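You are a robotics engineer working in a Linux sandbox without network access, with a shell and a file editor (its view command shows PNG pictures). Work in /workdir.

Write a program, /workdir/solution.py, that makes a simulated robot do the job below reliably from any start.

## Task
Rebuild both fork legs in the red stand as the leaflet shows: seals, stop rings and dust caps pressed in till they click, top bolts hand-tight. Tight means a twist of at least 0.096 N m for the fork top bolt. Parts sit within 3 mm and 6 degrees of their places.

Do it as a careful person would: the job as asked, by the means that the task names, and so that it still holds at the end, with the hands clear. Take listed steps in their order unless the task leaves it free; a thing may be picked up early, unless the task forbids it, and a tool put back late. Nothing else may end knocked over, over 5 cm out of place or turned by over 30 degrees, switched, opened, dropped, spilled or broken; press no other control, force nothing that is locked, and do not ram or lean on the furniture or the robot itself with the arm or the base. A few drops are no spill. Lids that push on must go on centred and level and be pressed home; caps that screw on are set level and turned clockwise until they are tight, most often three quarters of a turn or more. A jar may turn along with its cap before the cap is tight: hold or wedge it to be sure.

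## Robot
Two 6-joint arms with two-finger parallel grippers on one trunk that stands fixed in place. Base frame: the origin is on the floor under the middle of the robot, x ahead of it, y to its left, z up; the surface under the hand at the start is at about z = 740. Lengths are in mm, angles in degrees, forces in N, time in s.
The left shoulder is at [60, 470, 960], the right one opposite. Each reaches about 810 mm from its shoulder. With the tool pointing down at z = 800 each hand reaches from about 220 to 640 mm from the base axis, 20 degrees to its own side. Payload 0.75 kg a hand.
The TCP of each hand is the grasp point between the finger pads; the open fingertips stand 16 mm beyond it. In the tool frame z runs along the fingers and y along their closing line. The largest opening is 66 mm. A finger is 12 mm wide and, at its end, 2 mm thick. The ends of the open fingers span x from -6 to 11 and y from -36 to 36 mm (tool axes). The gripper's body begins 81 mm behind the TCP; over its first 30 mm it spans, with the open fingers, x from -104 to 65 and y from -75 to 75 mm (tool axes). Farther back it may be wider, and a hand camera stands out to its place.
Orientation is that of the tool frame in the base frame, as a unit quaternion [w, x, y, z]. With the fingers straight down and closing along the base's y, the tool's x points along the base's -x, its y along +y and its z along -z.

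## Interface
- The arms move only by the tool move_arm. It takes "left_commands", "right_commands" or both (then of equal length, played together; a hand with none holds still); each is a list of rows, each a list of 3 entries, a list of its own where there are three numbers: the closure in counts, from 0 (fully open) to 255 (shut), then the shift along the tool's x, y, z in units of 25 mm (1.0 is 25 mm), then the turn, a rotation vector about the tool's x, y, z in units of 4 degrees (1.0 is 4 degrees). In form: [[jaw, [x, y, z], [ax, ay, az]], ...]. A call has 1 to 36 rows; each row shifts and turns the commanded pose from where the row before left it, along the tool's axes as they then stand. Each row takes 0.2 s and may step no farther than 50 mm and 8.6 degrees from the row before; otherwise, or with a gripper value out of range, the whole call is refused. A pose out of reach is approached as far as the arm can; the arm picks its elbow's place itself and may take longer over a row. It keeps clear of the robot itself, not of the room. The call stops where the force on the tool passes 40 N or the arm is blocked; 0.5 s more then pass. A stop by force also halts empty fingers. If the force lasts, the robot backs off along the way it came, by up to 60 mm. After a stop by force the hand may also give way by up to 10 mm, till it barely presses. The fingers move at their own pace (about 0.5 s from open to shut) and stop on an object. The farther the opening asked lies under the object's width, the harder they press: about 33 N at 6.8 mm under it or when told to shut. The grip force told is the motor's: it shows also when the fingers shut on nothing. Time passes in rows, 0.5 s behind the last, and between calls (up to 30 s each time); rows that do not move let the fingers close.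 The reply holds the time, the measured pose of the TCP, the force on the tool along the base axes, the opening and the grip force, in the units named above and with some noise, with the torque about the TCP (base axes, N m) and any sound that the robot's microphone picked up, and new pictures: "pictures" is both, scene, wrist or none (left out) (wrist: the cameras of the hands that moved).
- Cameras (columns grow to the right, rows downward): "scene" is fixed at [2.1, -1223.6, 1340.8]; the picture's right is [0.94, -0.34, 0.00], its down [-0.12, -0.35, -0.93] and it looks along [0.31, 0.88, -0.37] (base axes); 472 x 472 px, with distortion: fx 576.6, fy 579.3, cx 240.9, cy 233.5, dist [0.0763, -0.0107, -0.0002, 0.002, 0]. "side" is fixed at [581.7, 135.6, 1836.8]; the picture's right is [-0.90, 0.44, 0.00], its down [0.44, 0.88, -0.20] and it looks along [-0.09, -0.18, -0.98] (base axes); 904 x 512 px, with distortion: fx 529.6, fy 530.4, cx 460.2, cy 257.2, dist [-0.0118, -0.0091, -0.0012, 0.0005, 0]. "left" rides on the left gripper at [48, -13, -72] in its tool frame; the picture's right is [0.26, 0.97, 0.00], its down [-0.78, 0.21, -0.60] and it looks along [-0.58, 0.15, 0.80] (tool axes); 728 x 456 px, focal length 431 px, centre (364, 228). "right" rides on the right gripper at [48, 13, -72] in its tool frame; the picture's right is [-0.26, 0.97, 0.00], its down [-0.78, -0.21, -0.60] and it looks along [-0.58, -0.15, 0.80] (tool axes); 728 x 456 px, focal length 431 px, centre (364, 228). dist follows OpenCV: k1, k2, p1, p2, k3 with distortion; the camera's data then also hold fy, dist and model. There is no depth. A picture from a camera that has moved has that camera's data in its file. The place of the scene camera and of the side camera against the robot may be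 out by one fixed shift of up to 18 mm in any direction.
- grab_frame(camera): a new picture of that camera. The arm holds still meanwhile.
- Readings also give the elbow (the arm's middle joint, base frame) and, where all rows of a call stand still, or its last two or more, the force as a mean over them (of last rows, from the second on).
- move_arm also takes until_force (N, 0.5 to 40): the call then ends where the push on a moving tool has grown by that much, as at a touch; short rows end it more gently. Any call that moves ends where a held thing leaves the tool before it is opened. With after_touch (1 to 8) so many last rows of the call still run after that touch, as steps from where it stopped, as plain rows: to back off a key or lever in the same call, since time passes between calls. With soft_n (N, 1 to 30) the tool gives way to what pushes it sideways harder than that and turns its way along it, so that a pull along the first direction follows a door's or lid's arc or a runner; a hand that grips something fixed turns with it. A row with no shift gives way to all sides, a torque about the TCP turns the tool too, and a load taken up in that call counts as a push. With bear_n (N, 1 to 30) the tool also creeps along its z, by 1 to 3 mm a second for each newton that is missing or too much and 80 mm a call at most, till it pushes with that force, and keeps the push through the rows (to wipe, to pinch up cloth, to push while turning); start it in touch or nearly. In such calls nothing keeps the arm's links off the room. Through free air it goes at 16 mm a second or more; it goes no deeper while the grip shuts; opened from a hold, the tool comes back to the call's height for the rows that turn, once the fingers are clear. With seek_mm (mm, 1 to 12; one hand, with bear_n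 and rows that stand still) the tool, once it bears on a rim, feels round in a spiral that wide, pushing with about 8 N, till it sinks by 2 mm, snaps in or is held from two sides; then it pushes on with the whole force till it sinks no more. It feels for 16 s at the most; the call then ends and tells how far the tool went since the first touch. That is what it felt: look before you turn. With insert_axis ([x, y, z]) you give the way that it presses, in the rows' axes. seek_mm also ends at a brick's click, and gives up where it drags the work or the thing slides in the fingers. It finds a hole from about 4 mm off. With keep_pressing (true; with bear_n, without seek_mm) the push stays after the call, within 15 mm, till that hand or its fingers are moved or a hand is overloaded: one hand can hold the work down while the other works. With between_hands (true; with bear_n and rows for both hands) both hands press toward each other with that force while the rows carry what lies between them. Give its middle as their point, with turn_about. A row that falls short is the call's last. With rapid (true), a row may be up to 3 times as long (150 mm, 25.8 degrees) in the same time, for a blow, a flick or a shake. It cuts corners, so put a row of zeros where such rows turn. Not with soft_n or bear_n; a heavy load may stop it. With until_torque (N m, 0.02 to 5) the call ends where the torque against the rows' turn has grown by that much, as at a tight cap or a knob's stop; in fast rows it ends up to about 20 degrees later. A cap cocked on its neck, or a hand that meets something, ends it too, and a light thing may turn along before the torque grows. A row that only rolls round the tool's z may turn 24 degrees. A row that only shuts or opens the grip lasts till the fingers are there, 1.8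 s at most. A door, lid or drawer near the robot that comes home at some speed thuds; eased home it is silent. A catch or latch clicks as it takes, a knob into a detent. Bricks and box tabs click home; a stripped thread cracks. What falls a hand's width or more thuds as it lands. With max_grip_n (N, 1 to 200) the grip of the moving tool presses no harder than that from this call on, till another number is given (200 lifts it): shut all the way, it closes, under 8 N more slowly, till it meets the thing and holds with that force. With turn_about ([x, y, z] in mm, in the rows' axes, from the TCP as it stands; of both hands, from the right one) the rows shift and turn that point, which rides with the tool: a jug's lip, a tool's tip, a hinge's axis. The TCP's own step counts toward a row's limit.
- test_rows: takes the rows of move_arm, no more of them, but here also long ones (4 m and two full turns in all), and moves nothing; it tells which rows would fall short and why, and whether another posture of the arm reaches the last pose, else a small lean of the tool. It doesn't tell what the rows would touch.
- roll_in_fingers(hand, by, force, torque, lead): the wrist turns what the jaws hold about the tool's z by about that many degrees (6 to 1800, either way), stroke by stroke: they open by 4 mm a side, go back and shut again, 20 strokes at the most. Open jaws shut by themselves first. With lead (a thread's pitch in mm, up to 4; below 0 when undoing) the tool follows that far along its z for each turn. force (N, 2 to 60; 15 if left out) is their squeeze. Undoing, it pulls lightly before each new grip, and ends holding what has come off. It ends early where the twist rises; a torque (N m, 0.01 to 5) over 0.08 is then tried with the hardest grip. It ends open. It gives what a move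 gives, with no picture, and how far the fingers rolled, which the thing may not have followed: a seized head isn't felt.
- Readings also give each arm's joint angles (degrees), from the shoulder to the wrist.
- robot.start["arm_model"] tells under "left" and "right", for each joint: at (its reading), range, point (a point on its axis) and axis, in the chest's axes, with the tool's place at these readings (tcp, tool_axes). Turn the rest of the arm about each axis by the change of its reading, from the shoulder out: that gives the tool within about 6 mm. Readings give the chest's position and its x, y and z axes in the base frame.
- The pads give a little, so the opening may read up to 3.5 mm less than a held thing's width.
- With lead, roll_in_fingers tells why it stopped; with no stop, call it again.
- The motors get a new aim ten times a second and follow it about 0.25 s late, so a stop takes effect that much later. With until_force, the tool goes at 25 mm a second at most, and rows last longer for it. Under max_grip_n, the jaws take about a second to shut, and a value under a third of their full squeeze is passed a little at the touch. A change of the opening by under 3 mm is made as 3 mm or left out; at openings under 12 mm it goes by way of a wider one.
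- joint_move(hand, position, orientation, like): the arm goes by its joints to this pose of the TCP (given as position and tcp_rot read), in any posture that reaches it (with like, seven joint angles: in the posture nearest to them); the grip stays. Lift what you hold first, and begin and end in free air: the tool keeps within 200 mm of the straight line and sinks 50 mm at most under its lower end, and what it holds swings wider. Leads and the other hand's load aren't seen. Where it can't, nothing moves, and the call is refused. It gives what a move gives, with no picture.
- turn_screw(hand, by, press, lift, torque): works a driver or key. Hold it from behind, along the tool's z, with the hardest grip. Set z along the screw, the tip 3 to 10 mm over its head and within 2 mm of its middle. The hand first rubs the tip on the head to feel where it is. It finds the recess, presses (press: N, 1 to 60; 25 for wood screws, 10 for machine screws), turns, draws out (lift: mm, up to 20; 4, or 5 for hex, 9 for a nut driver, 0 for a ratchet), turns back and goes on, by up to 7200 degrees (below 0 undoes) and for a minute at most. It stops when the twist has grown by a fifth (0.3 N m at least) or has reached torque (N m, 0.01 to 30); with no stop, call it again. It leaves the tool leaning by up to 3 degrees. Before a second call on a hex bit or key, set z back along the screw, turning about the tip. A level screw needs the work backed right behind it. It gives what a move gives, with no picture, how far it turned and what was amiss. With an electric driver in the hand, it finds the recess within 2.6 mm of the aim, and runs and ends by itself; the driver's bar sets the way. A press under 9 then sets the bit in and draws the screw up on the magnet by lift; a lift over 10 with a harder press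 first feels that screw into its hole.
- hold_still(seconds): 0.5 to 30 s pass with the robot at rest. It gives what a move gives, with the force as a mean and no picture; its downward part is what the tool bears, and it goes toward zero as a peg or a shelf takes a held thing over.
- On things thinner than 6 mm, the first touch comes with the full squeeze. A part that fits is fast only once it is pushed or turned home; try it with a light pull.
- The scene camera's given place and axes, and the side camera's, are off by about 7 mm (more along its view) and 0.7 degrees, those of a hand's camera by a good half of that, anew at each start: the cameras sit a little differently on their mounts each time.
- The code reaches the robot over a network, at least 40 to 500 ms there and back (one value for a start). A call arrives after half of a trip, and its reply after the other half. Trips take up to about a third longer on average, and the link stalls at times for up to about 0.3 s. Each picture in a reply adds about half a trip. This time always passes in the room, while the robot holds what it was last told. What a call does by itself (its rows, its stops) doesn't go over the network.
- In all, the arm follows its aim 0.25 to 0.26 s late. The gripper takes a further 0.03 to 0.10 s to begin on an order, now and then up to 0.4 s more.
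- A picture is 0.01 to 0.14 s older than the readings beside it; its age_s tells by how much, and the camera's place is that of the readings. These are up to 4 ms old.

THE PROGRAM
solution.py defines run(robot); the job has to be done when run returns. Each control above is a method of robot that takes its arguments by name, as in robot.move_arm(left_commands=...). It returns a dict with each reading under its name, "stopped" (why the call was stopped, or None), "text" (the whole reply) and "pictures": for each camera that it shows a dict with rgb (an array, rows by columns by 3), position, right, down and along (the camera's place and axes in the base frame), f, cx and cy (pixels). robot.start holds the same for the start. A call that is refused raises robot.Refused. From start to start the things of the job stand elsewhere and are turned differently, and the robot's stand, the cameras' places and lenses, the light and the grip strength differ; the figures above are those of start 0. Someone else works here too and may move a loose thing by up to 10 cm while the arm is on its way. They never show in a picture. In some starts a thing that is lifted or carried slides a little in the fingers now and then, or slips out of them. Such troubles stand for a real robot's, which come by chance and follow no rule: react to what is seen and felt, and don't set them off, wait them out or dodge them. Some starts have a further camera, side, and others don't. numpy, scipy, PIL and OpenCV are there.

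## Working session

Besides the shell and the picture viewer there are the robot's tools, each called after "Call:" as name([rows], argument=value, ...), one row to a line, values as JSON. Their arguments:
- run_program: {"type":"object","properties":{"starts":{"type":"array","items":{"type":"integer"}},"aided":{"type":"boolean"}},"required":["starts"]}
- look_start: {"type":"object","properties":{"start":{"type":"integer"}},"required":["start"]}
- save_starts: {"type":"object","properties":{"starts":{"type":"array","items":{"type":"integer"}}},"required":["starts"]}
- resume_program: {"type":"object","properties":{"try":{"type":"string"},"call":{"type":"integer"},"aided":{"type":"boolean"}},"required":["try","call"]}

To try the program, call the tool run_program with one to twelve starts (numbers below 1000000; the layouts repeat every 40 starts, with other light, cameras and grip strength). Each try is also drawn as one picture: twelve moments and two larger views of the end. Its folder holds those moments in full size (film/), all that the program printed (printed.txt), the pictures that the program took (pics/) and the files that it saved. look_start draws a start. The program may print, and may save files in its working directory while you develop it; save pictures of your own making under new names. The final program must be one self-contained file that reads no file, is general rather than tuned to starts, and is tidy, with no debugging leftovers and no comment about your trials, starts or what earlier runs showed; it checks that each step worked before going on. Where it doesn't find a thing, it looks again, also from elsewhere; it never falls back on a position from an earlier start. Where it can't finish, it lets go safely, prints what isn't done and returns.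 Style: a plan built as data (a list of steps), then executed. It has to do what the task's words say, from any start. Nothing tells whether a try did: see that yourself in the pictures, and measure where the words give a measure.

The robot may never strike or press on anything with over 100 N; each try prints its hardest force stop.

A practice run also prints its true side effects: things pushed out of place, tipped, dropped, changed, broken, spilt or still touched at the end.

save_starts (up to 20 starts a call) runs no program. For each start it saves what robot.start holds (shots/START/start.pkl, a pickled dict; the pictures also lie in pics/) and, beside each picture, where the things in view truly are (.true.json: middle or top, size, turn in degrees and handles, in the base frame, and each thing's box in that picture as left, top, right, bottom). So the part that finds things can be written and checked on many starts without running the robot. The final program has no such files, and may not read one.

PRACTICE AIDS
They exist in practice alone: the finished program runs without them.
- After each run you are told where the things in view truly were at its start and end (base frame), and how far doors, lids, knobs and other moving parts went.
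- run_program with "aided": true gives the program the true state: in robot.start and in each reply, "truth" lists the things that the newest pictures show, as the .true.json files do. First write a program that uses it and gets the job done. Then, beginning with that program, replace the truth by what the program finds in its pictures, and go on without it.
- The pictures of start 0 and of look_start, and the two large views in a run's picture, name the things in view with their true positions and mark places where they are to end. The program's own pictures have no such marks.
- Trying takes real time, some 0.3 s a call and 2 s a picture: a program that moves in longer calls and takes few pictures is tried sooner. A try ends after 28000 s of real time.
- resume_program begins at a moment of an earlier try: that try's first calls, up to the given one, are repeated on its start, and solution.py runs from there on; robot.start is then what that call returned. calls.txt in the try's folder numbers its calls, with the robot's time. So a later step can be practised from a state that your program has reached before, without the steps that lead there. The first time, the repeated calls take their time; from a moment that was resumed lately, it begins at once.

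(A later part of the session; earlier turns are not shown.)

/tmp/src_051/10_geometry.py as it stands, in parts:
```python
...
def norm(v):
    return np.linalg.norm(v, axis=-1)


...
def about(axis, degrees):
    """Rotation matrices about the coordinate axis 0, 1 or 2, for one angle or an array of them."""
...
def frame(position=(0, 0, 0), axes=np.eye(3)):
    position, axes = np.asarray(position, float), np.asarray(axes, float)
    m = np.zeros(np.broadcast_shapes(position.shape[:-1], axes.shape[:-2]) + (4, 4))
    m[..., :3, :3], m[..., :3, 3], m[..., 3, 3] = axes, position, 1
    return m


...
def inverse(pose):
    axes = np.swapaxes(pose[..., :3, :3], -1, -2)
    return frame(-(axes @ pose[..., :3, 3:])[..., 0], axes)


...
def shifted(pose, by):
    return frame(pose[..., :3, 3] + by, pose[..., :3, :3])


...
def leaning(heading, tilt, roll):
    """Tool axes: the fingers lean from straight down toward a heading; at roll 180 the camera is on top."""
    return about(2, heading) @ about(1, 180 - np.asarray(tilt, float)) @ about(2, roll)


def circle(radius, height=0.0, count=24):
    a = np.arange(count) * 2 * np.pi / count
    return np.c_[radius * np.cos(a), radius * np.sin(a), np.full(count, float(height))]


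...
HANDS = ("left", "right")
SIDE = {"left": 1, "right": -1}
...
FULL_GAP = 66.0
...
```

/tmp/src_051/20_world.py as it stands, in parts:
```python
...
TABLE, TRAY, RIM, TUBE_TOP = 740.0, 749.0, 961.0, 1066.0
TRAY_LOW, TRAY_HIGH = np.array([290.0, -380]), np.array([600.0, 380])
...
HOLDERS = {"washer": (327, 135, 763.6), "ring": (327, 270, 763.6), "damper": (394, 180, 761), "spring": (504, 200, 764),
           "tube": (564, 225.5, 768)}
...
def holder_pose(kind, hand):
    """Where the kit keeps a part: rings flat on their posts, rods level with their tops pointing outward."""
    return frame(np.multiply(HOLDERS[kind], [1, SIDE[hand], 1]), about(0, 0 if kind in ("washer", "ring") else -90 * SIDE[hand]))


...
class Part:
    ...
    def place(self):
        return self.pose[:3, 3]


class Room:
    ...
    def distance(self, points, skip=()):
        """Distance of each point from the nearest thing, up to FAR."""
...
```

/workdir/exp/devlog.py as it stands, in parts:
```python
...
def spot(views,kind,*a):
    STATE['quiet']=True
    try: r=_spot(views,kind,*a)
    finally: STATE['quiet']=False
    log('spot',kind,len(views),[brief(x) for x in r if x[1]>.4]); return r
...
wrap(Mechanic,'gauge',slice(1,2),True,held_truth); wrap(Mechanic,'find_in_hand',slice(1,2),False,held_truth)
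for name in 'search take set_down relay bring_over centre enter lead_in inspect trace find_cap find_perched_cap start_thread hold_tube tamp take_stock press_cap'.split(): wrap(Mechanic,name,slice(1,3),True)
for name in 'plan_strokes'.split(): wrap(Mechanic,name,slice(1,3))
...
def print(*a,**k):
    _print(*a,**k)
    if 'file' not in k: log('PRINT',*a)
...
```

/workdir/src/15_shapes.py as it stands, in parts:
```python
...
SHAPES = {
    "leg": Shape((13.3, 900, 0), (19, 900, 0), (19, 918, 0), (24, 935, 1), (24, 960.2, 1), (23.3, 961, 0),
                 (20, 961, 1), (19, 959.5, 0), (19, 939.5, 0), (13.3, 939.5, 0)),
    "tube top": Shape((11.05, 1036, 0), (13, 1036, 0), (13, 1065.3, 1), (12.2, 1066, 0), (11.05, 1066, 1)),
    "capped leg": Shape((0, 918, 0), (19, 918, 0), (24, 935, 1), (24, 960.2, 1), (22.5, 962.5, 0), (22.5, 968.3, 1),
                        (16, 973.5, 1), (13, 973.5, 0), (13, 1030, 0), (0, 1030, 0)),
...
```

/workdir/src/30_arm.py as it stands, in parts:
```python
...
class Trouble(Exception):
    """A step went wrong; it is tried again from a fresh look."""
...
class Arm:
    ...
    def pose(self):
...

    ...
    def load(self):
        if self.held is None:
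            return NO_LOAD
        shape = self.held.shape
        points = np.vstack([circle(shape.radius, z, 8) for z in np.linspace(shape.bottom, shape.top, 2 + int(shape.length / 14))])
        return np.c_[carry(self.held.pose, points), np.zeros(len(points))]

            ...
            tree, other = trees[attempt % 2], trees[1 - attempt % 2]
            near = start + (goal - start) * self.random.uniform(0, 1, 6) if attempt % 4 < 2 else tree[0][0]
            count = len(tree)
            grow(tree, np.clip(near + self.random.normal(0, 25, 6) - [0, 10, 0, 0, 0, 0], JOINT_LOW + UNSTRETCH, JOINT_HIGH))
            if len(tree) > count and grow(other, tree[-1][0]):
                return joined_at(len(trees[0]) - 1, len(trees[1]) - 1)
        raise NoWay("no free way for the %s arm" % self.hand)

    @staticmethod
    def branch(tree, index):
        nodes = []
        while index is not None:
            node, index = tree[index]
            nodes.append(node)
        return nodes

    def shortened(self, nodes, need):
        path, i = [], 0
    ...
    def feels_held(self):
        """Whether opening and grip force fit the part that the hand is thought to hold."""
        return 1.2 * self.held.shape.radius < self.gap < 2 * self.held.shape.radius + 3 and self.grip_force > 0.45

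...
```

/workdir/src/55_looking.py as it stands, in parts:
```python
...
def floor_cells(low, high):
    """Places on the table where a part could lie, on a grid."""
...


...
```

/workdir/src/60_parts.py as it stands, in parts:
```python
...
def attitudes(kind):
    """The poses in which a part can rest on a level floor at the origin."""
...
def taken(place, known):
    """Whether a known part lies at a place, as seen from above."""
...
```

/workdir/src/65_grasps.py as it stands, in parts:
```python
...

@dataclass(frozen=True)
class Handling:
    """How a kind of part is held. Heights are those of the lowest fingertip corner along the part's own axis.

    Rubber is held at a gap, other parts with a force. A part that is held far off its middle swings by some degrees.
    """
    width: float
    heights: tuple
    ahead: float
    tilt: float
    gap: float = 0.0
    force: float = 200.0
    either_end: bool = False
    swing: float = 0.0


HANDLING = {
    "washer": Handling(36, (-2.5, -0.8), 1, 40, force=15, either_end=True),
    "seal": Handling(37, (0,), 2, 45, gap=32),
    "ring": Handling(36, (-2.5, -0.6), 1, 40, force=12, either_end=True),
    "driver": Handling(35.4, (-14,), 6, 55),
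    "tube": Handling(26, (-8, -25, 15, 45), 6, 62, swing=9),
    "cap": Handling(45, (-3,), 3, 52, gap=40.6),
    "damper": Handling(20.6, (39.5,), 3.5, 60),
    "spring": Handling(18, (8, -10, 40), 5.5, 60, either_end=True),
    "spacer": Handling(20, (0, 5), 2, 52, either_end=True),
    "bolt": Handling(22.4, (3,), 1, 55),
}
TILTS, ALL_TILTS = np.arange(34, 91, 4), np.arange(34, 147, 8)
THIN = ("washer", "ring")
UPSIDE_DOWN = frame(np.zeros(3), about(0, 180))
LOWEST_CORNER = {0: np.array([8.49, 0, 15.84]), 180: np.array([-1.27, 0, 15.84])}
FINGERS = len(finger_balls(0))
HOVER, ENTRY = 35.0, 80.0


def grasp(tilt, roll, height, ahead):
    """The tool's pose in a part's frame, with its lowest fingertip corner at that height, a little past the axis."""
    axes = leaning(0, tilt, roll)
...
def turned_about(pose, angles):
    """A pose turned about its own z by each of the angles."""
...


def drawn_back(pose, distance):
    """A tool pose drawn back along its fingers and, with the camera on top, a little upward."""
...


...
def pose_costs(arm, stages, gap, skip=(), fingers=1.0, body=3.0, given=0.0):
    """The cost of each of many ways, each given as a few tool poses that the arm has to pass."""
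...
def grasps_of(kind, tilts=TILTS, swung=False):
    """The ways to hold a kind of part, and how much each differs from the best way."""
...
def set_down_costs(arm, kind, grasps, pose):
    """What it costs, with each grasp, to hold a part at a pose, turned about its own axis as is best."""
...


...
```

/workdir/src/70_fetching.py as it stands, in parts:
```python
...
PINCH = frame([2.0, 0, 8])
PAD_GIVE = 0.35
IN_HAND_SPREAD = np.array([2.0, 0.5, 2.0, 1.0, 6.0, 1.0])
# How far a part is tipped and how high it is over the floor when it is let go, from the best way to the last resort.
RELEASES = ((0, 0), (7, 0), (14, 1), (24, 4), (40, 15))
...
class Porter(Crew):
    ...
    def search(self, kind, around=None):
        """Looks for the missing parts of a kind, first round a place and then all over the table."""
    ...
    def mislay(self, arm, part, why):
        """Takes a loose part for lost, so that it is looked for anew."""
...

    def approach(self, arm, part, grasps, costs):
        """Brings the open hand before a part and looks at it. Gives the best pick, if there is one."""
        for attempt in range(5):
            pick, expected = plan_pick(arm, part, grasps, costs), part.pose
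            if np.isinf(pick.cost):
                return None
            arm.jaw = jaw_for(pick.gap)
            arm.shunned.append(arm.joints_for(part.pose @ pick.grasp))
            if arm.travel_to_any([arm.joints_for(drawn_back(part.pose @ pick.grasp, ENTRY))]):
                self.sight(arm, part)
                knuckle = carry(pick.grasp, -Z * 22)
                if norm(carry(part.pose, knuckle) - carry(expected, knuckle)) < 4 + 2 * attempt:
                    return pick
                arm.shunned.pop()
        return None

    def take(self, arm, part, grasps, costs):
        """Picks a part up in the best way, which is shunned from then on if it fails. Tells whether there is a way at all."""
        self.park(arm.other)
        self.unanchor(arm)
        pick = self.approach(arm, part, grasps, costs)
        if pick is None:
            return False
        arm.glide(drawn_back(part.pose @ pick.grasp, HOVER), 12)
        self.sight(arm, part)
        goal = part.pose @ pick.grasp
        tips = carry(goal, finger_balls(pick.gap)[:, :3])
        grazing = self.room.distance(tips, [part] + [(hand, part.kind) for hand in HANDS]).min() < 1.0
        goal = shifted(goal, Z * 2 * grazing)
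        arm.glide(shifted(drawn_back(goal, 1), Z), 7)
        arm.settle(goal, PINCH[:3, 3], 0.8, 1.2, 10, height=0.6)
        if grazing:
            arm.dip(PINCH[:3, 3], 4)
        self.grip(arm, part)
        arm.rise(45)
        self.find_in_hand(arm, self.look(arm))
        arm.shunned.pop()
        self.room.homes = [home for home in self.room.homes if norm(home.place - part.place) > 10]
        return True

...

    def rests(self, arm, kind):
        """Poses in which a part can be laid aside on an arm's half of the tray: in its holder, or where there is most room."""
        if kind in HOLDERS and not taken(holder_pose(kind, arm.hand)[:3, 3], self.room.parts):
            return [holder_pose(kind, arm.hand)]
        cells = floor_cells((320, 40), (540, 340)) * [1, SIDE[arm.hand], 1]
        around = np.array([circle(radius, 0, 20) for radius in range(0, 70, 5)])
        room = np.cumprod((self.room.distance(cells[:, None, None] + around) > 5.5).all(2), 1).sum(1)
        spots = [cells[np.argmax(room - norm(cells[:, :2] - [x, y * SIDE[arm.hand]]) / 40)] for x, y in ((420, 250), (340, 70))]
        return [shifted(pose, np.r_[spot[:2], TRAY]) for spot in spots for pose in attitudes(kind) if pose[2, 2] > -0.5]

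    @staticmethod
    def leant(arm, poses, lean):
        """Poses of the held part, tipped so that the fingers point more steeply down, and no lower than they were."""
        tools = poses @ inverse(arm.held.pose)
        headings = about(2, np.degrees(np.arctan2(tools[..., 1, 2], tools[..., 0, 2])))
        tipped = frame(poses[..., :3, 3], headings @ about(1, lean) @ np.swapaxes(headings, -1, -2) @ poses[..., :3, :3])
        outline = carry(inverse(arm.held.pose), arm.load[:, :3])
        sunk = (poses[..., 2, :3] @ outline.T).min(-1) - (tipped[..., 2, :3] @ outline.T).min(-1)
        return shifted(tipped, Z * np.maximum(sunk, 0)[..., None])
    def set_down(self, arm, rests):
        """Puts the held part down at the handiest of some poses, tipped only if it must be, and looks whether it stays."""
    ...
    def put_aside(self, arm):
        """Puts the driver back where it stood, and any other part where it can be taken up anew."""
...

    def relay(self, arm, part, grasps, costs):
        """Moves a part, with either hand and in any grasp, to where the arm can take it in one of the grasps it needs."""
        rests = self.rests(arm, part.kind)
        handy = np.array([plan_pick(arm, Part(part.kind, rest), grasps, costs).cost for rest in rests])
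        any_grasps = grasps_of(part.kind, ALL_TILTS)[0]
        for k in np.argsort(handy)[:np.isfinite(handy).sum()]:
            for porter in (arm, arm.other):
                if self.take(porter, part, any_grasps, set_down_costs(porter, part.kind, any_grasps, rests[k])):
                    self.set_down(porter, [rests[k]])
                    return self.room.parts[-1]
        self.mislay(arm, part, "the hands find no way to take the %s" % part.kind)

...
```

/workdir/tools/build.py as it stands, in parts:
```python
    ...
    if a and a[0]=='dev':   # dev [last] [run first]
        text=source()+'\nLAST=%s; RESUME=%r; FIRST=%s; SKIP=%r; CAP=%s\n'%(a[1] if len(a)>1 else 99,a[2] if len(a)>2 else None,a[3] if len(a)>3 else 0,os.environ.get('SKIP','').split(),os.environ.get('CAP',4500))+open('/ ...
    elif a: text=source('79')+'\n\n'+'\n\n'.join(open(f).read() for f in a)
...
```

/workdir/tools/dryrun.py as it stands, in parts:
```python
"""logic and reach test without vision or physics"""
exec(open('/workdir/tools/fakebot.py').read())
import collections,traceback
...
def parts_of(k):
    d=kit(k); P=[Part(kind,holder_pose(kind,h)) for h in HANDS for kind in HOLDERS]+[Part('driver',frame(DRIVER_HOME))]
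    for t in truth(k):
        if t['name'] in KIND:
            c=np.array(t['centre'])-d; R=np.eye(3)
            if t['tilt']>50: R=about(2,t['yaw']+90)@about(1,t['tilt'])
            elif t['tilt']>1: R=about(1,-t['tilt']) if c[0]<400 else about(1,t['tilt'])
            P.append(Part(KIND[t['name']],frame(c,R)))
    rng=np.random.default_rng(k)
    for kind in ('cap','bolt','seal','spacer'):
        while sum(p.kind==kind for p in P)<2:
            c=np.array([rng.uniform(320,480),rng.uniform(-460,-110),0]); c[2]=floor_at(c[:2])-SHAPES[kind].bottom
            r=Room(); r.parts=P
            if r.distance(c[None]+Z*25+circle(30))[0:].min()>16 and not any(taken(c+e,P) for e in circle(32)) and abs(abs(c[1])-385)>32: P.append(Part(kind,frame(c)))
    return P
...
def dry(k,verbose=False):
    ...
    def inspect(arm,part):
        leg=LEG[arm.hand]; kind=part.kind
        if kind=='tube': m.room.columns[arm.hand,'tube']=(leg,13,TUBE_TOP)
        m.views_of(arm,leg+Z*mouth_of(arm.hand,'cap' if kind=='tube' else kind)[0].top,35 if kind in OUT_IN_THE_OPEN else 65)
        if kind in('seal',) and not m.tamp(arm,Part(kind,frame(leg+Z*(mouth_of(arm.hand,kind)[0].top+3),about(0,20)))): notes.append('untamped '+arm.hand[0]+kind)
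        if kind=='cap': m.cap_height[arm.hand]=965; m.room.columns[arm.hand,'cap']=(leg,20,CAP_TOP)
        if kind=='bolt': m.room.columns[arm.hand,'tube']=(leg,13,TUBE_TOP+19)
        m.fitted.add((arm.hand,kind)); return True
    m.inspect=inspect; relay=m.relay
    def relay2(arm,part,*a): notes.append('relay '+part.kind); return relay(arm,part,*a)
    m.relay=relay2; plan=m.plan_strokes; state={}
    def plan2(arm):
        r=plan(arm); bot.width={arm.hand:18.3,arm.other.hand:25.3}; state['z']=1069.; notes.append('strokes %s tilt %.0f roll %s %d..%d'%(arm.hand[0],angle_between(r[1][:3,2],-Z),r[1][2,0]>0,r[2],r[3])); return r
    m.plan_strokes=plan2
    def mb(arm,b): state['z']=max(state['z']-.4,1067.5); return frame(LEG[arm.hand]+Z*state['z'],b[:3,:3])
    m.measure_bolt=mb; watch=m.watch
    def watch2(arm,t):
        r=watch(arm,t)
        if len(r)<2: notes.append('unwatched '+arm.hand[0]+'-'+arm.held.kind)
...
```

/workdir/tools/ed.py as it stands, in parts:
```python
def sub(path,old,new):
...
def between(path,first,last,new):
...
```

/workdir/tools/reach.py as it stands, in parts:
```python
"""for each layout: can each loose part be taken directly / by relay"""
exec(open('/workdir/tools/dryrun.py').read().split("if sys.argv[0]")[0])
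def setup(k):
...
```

View /workdir/view/a.png

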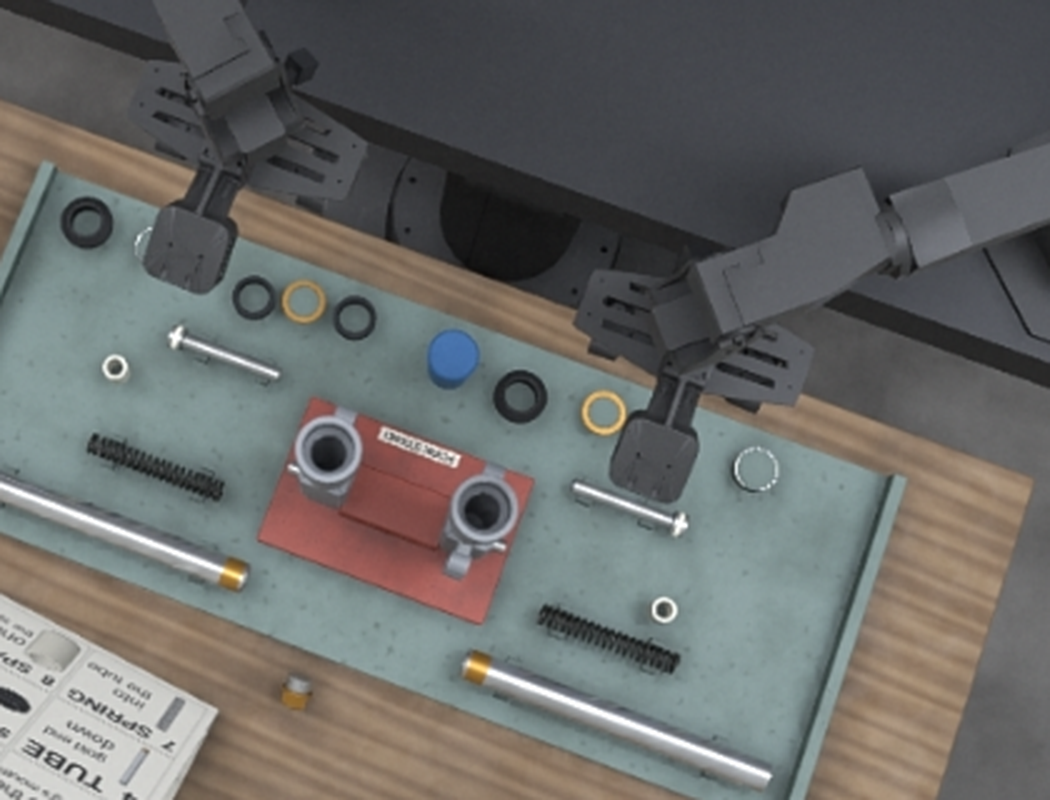

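```bash
cd /workdir; cat > /tmp/e3.py <<'EOF'
import sys; sys.path.insert(0,'/workdir/tools')
from ed import *
between('src/65_grasps.py','@dataclass\nclass Pick',None,'''@dataclass
class Wish:
    """The grasps that would do and what each costs later on. A skewed grasp takes a lying part as if it lay turned."""
    grasps: np.ndarray
    costs: np.ndarray
    skew: float = 0.0


@dataclass
class Pick:
    cost: float
    grasp: np.ndarray
    gap: float


def plan_pick(arm, part, wish):
    """The best way for an arm to take a part."""
    handling, best = HANDLING[part.kind], Pick(np.inf, None, 0.0)
    usable = np.isfinite(wish.costs)
    angles = np.arange(0, 360, 7.5)
    turns = turned_about(np.eye(4), angles)
    turn_cost = np.abs(angles % 60 - 30) / -12 + 2.5 if part.kind == "bolt" else np.zeros(len(angles))
    if handling.either_end:
        turns, turn_cost = np.vstack([turns, UPSIDE_DOWN @ turns]), np.tile(turn_cost, 2)
    poses = frame(part.place, about(2, wish.skew) @ part.pose[:3, :3]) @ turns[None] @ wish.grasps[usable, None]
    given = wish.costs[usable, None] + turn_cost + abs(wish.skew) + np.where(poses[..., 2, 2] > -0.2, np.inf, 0)
    if abs(part.pose[2, 2]) < 0.5:
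        given = given + (np.degrees(np.arcsin(np.abs(poses[..., 2, 1]))) / 20) ** 2
    skip = [part] + [(hand, part.kind) for hand in HANDS if part.kind in THIN]
    for extra, spare, fingers, body in ((0.0, 16, 1.0, 3.0), (2.0, 9, 1.0, 3.0), (25.0, 7, -1.0, 0.0)):
        if usable.any() and best.cost > given.min() + extra + 1:
            gap = min(FULL_GAP, handling.width + spare + abs(wish.skew) / 4)
            stages = [poses, shifted(poses, Z * 45)] + [drawn_back(poses, way) for way in (HOVER / 2, 1.3 * HOVER, ENTRY)]
            cost = pose_costs(arm, stages, gap, skip, -1.0 if part.kind in THIN else fingers, body, given + extra)
            if cost.min() < best.cost:
                best = Pick(cost.min(), inverse(part.pose) @ poses[np.unravel_index(cost.argmin(), cost.shape)], gap)
    return best
''')
f='src/70_fetching.py'
sub(f,'def approach(self, arm, part, grasps, costs):','def approach(self, arm, part, wish):')
sub(f,'pick, expected = plan_pick(arm, part, grasps, costs), part.pose','pick, expected = plan_pick(arm, part, wish), part.pose')
sub(f,'def take(self, arm, part, grasps, costs):','def take(self, arm, part, wish):')
sub(f,'self.approach(arm, part, grasps, costs)','self.approach(arm, part, wish)')
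between(f,'    def rests(self','    @staticmethod\n    def leant','''    def rests(self, arm, kind):
        """Poses in which a part can be laid aside on an arm's half of the tray: in its holder, or where there is most room."""
        if kind in HOLDERS and not taken(holder_pose(kind, arm.hand)[:3, 3], self.room.parts):
            return [holder_pose(kind, arm.hand)]
        cells = floor_cells((320, 40), (540, 340)) * [1, SIDE[arm.hand], 1]
        around = np.array([circle(radius, 0, 20) for radius in range(0, 70, 5)])
        room = np.cumprod((self.room.distance(cells[:, None, None] + around) > 5.5).all(2), 1).sum(1)
        spots = [cells[np.argmax(room - norm(cells[:, :2] - [x, y * SIDE[arm.hand]]) / 40)] for x, y in ((420, 250), (340, 70))]
        return [shifted(pose, np.r_[spot[:2], TRAY]) for spot in spots for pose in attitudes(kind) if pose[2, 2] > -0.5]

    def shared_rests(self, arm, kind):
        """Upright poses on the strip of table in front of the tray, which both arms reach."""
        shape = SHAPES[kind]
        spots = [np.array([TRAY_LOW[0] - shape.radius - 2, y * SIDE[arm.hand], TABLE]) for y in (60, 110) if shape.length < 30]
        return [frame(spot - Z * shape.bottom) for spot in spots
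                if not any(taken(point, self.room.parts) for point in spot + circle(shape.radius + 8))]

''')
between(f,'    def relay(self',None,'''    def relays(self, arm, part, wish):
        """The ways to move a part, with either hand and in any grasp, to where the arm can take it as it wishes."""
        grasps = grasps_of(part.kind, ALL_TILTS)[0]
        rests = self.rests(arm, part.kind) + self.shared_rests(arm, part.kind)
        handy = np.array([plan_pick(arm, Part(part.kind, rest), wish).cost for rest in rests])
        skews = SKEWS if part.shape.length < 30 and abs(part.pose[2, 2]) < 0.5 else SKEWS[:1]
        for porter in (arm, arm.other):
            reach = [plan_pick(porter, part, Wish(grasps, np.zeros(len(grasps)), skew)).cost for skew in skews]
            for k in np.flatnonzero(np.isfinite(handy + min(reach))):
                carrying = Wish(grasps, set_down_costs(porter, part.kind, grasps, rests[k]), skews[np.argmin(reach)])
                yield handy[k] + plan_pick(porter, part, carrying).cost + RELAY_COST, porter, carrying, rests[k]

    def make_handy(self, arm, part, wish):
        """Moves a part to a better place first where that costs less than to take it as it lies. Gives the part."""
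        direct = plan_pick(arm, part, wish).cost
        if direct > wish.costs.min() + 2 * RELAY_COST:
            for cost, porter, carrying, rest in sorted(self.relays(arm, part, wish), key=lambda relay: relay[0])[:4]:
                if cost < direct and self.take(porter, part, carrying):
                    self.set_down(porter, [rest])
                    return self.room.parts[-1]
        return part

    def fetch(self, arm, kind, spot):
        """Takes up a part so that the arm can then hold it upright at a spot."""
        for hand in self.arms.values():
            if hand.held and (hand is not arm or hand.held.kind != kind):
                self.put_aside(hand)
        if arm.held:
            return
        grasps, costs = grasps_of(kind)
        wish = Wish(grasps, costs + set_down_costs(arm, kind, grasps_of(kind, swung=True)[0], frame(spot)))
        if not any(part.kind == kind for part in self.room.parts):
            self.search(kind)
        parts = [part for part in self.room.parts if part.kind == kind]
        if not parts:
            raise Trouble("no %s is to be seen" % kind)
        part = self.make_handy(arm, max(parts, key=lambda part: part.place[1] * SIDE[arm.hand] + 1000 * (part.place[2] > 900)), wish)
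        if not self.take(arm, part, wish):
            self.mislay(arm, part, "the %s hand finds no way to take the %s" % (arm.hand, kind))
''')
sub(f,'PAD_GIVE = 0.35\n','PAD_GIVE = 0.35\nSKEWS, RELAY_COST = (0, 20, -20, 40, -40), 9.0\n')
sub('src/30_arm.py','''        return 1.2 * self.held.shape.radius < self.gap < 2 * self.held.shape.radius + 3 and self.grip_force > 0.45''',
'''        shape = self.held.shape
        widest = np.hypot(2 * shape.radius, shape.length * (shape.length < 30))
        return 1.2 * shape.radius < self.gap < widest + 3 and self.grip_force > 0.45''')
sub('exp/devlog.py',' set_down relay ',' set_down make_handy ')
sub('tools/dryrun.py','''    m.inspect=inspect; relay=m.relay
    def relay2(arm,part,*a): notes.append('relay '+part.kind); return relay(arm,part,*a)
    m.relay=relay2;''','''    m.inspect=inspect; relay=m.make_handy
    def relay2(arm,part,*a):
        r=relay(arm,part,*a)
        if r is not part: notes.append('relay %s to %s'%(part.kind,r.place.round().tolist()))
        return r
    m.make_handy=relay2;''')
sub('tools/dryrun.py',"R=about(2,t['yaw']+90)@about(1,t['tilt'])","R=about(2,t['yaw']+(-90 if k==3 else 90))@about(1,t['tilt'])")
EOF
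python3 /tmp/e3.py; export OMP_NUM_THREADS=1; (timeout 400 python3 tools/dryrun.py 3 & timeout 400 python3 tools/dryrun.py 22; wait) 2>&1 | tail -20
```

```text
3 [0 0] sim 1928 calls 705 pics 280 cpu 70 l-bolt: the left hand finds no way to take the bolt; strokes r tilt 55 roll False 63..3
22 [150 -50] sim 2937 calls 1108 pics 304 cpu 174 strokes r tilt 61 roll False 63..3; relay seal to [270.0, 110.0, 745.0]; relay tube to [320.0, 200.0, 761.0]; strokes l tilt 67 roll False -24..-54
```

```bash
cd /workdir; python3 - <<'EOF'
import sys; sys.path.insert(0,'/workdir/tools')
from ed import *
sub('src/70_fetching.py','if direct > wish.costs.min() + 2 * RELAY_COST:','if np.isinf(direct) or (part.shape.length < 30 and direct > wish.costs.min() + 2 * RELAY_COST):')
EOF
cat > tools/t1.py <<'EOF'
exec(open('/workdir/tools/reach.py').read().split("if sys.argv[0].endswith('reach")[0])
m=setup(3); arm=m.arms['right']; kind='bolt'
part=max([p for p in m.room.parts if p.kind==kind],key=lambda p:p.place[1])
print(part.pose)
for tilts in (ALL_TILTS,np.arange(10,171,8)):
  G=grasps_of(kind,tilts)[0]
  print([[round(plan_pick(p,part,Wish(G,np.zeros(len(G)),s)).cost) if np.isfinite(plan_pick(p,part,Wish(G,np.zeros(len(G)),s)).cost) else None for s in (0,20,-20,40,-40,55,-55,70,-70)] for p in (arm,arm.other)])
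# free orientation
for arm in m.arms.values():
  W=list(itertools.product(range(-90,91,5),range(10,80,5),(0,180)))
  P=np.array([frame(part.place+Z*3-leaning(*w)@[0,0,10],leaning(*w)) for w in W])
  for st in ([P],[P,shifted(P,Z*45)],[P,drawn_back(P,35)],[P,drawn_back(P,80)]):
    c=pose_costs(arm,st,42,[part],-1,0)
    print(arm.hand,[(W[k],round(c[k])) for k in np.argsort(c)[:6] if np.isfinite(c[k])])
EOF
OMP_NUM_THREADS=1 timeout 200 python3 tools/t1.py
```

```text
[[ -0.31  -0.05   0.95 633.  ]
 [ -0.02   1.     0.05 -24.  ]
 [ -0.95   0.    -0.31 753.  ]
 [  0.     0.     0.     1.  ]]
[[None, None, None, None, None, None, None, None, None], [None, None, None, None, None, None, None, None, None]]
[[None, None, None, None, None, None, None, None, None], [None, None, None, None, None, None, None, None, None]]
left []
left []
left []
left []
right []
right []
right []
right []
```

```bash
cd /workdir; CAP=2600 SKIP="washer seal ring damper spring spacer" python3 tools/build.py dev; cp -r src /tmp/src_052; free -m
```

```text
               total        used        free      shared  buff/cache   available
Mem:            3984         377        3505          13         341        3607
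Swap:              0           0           0
```

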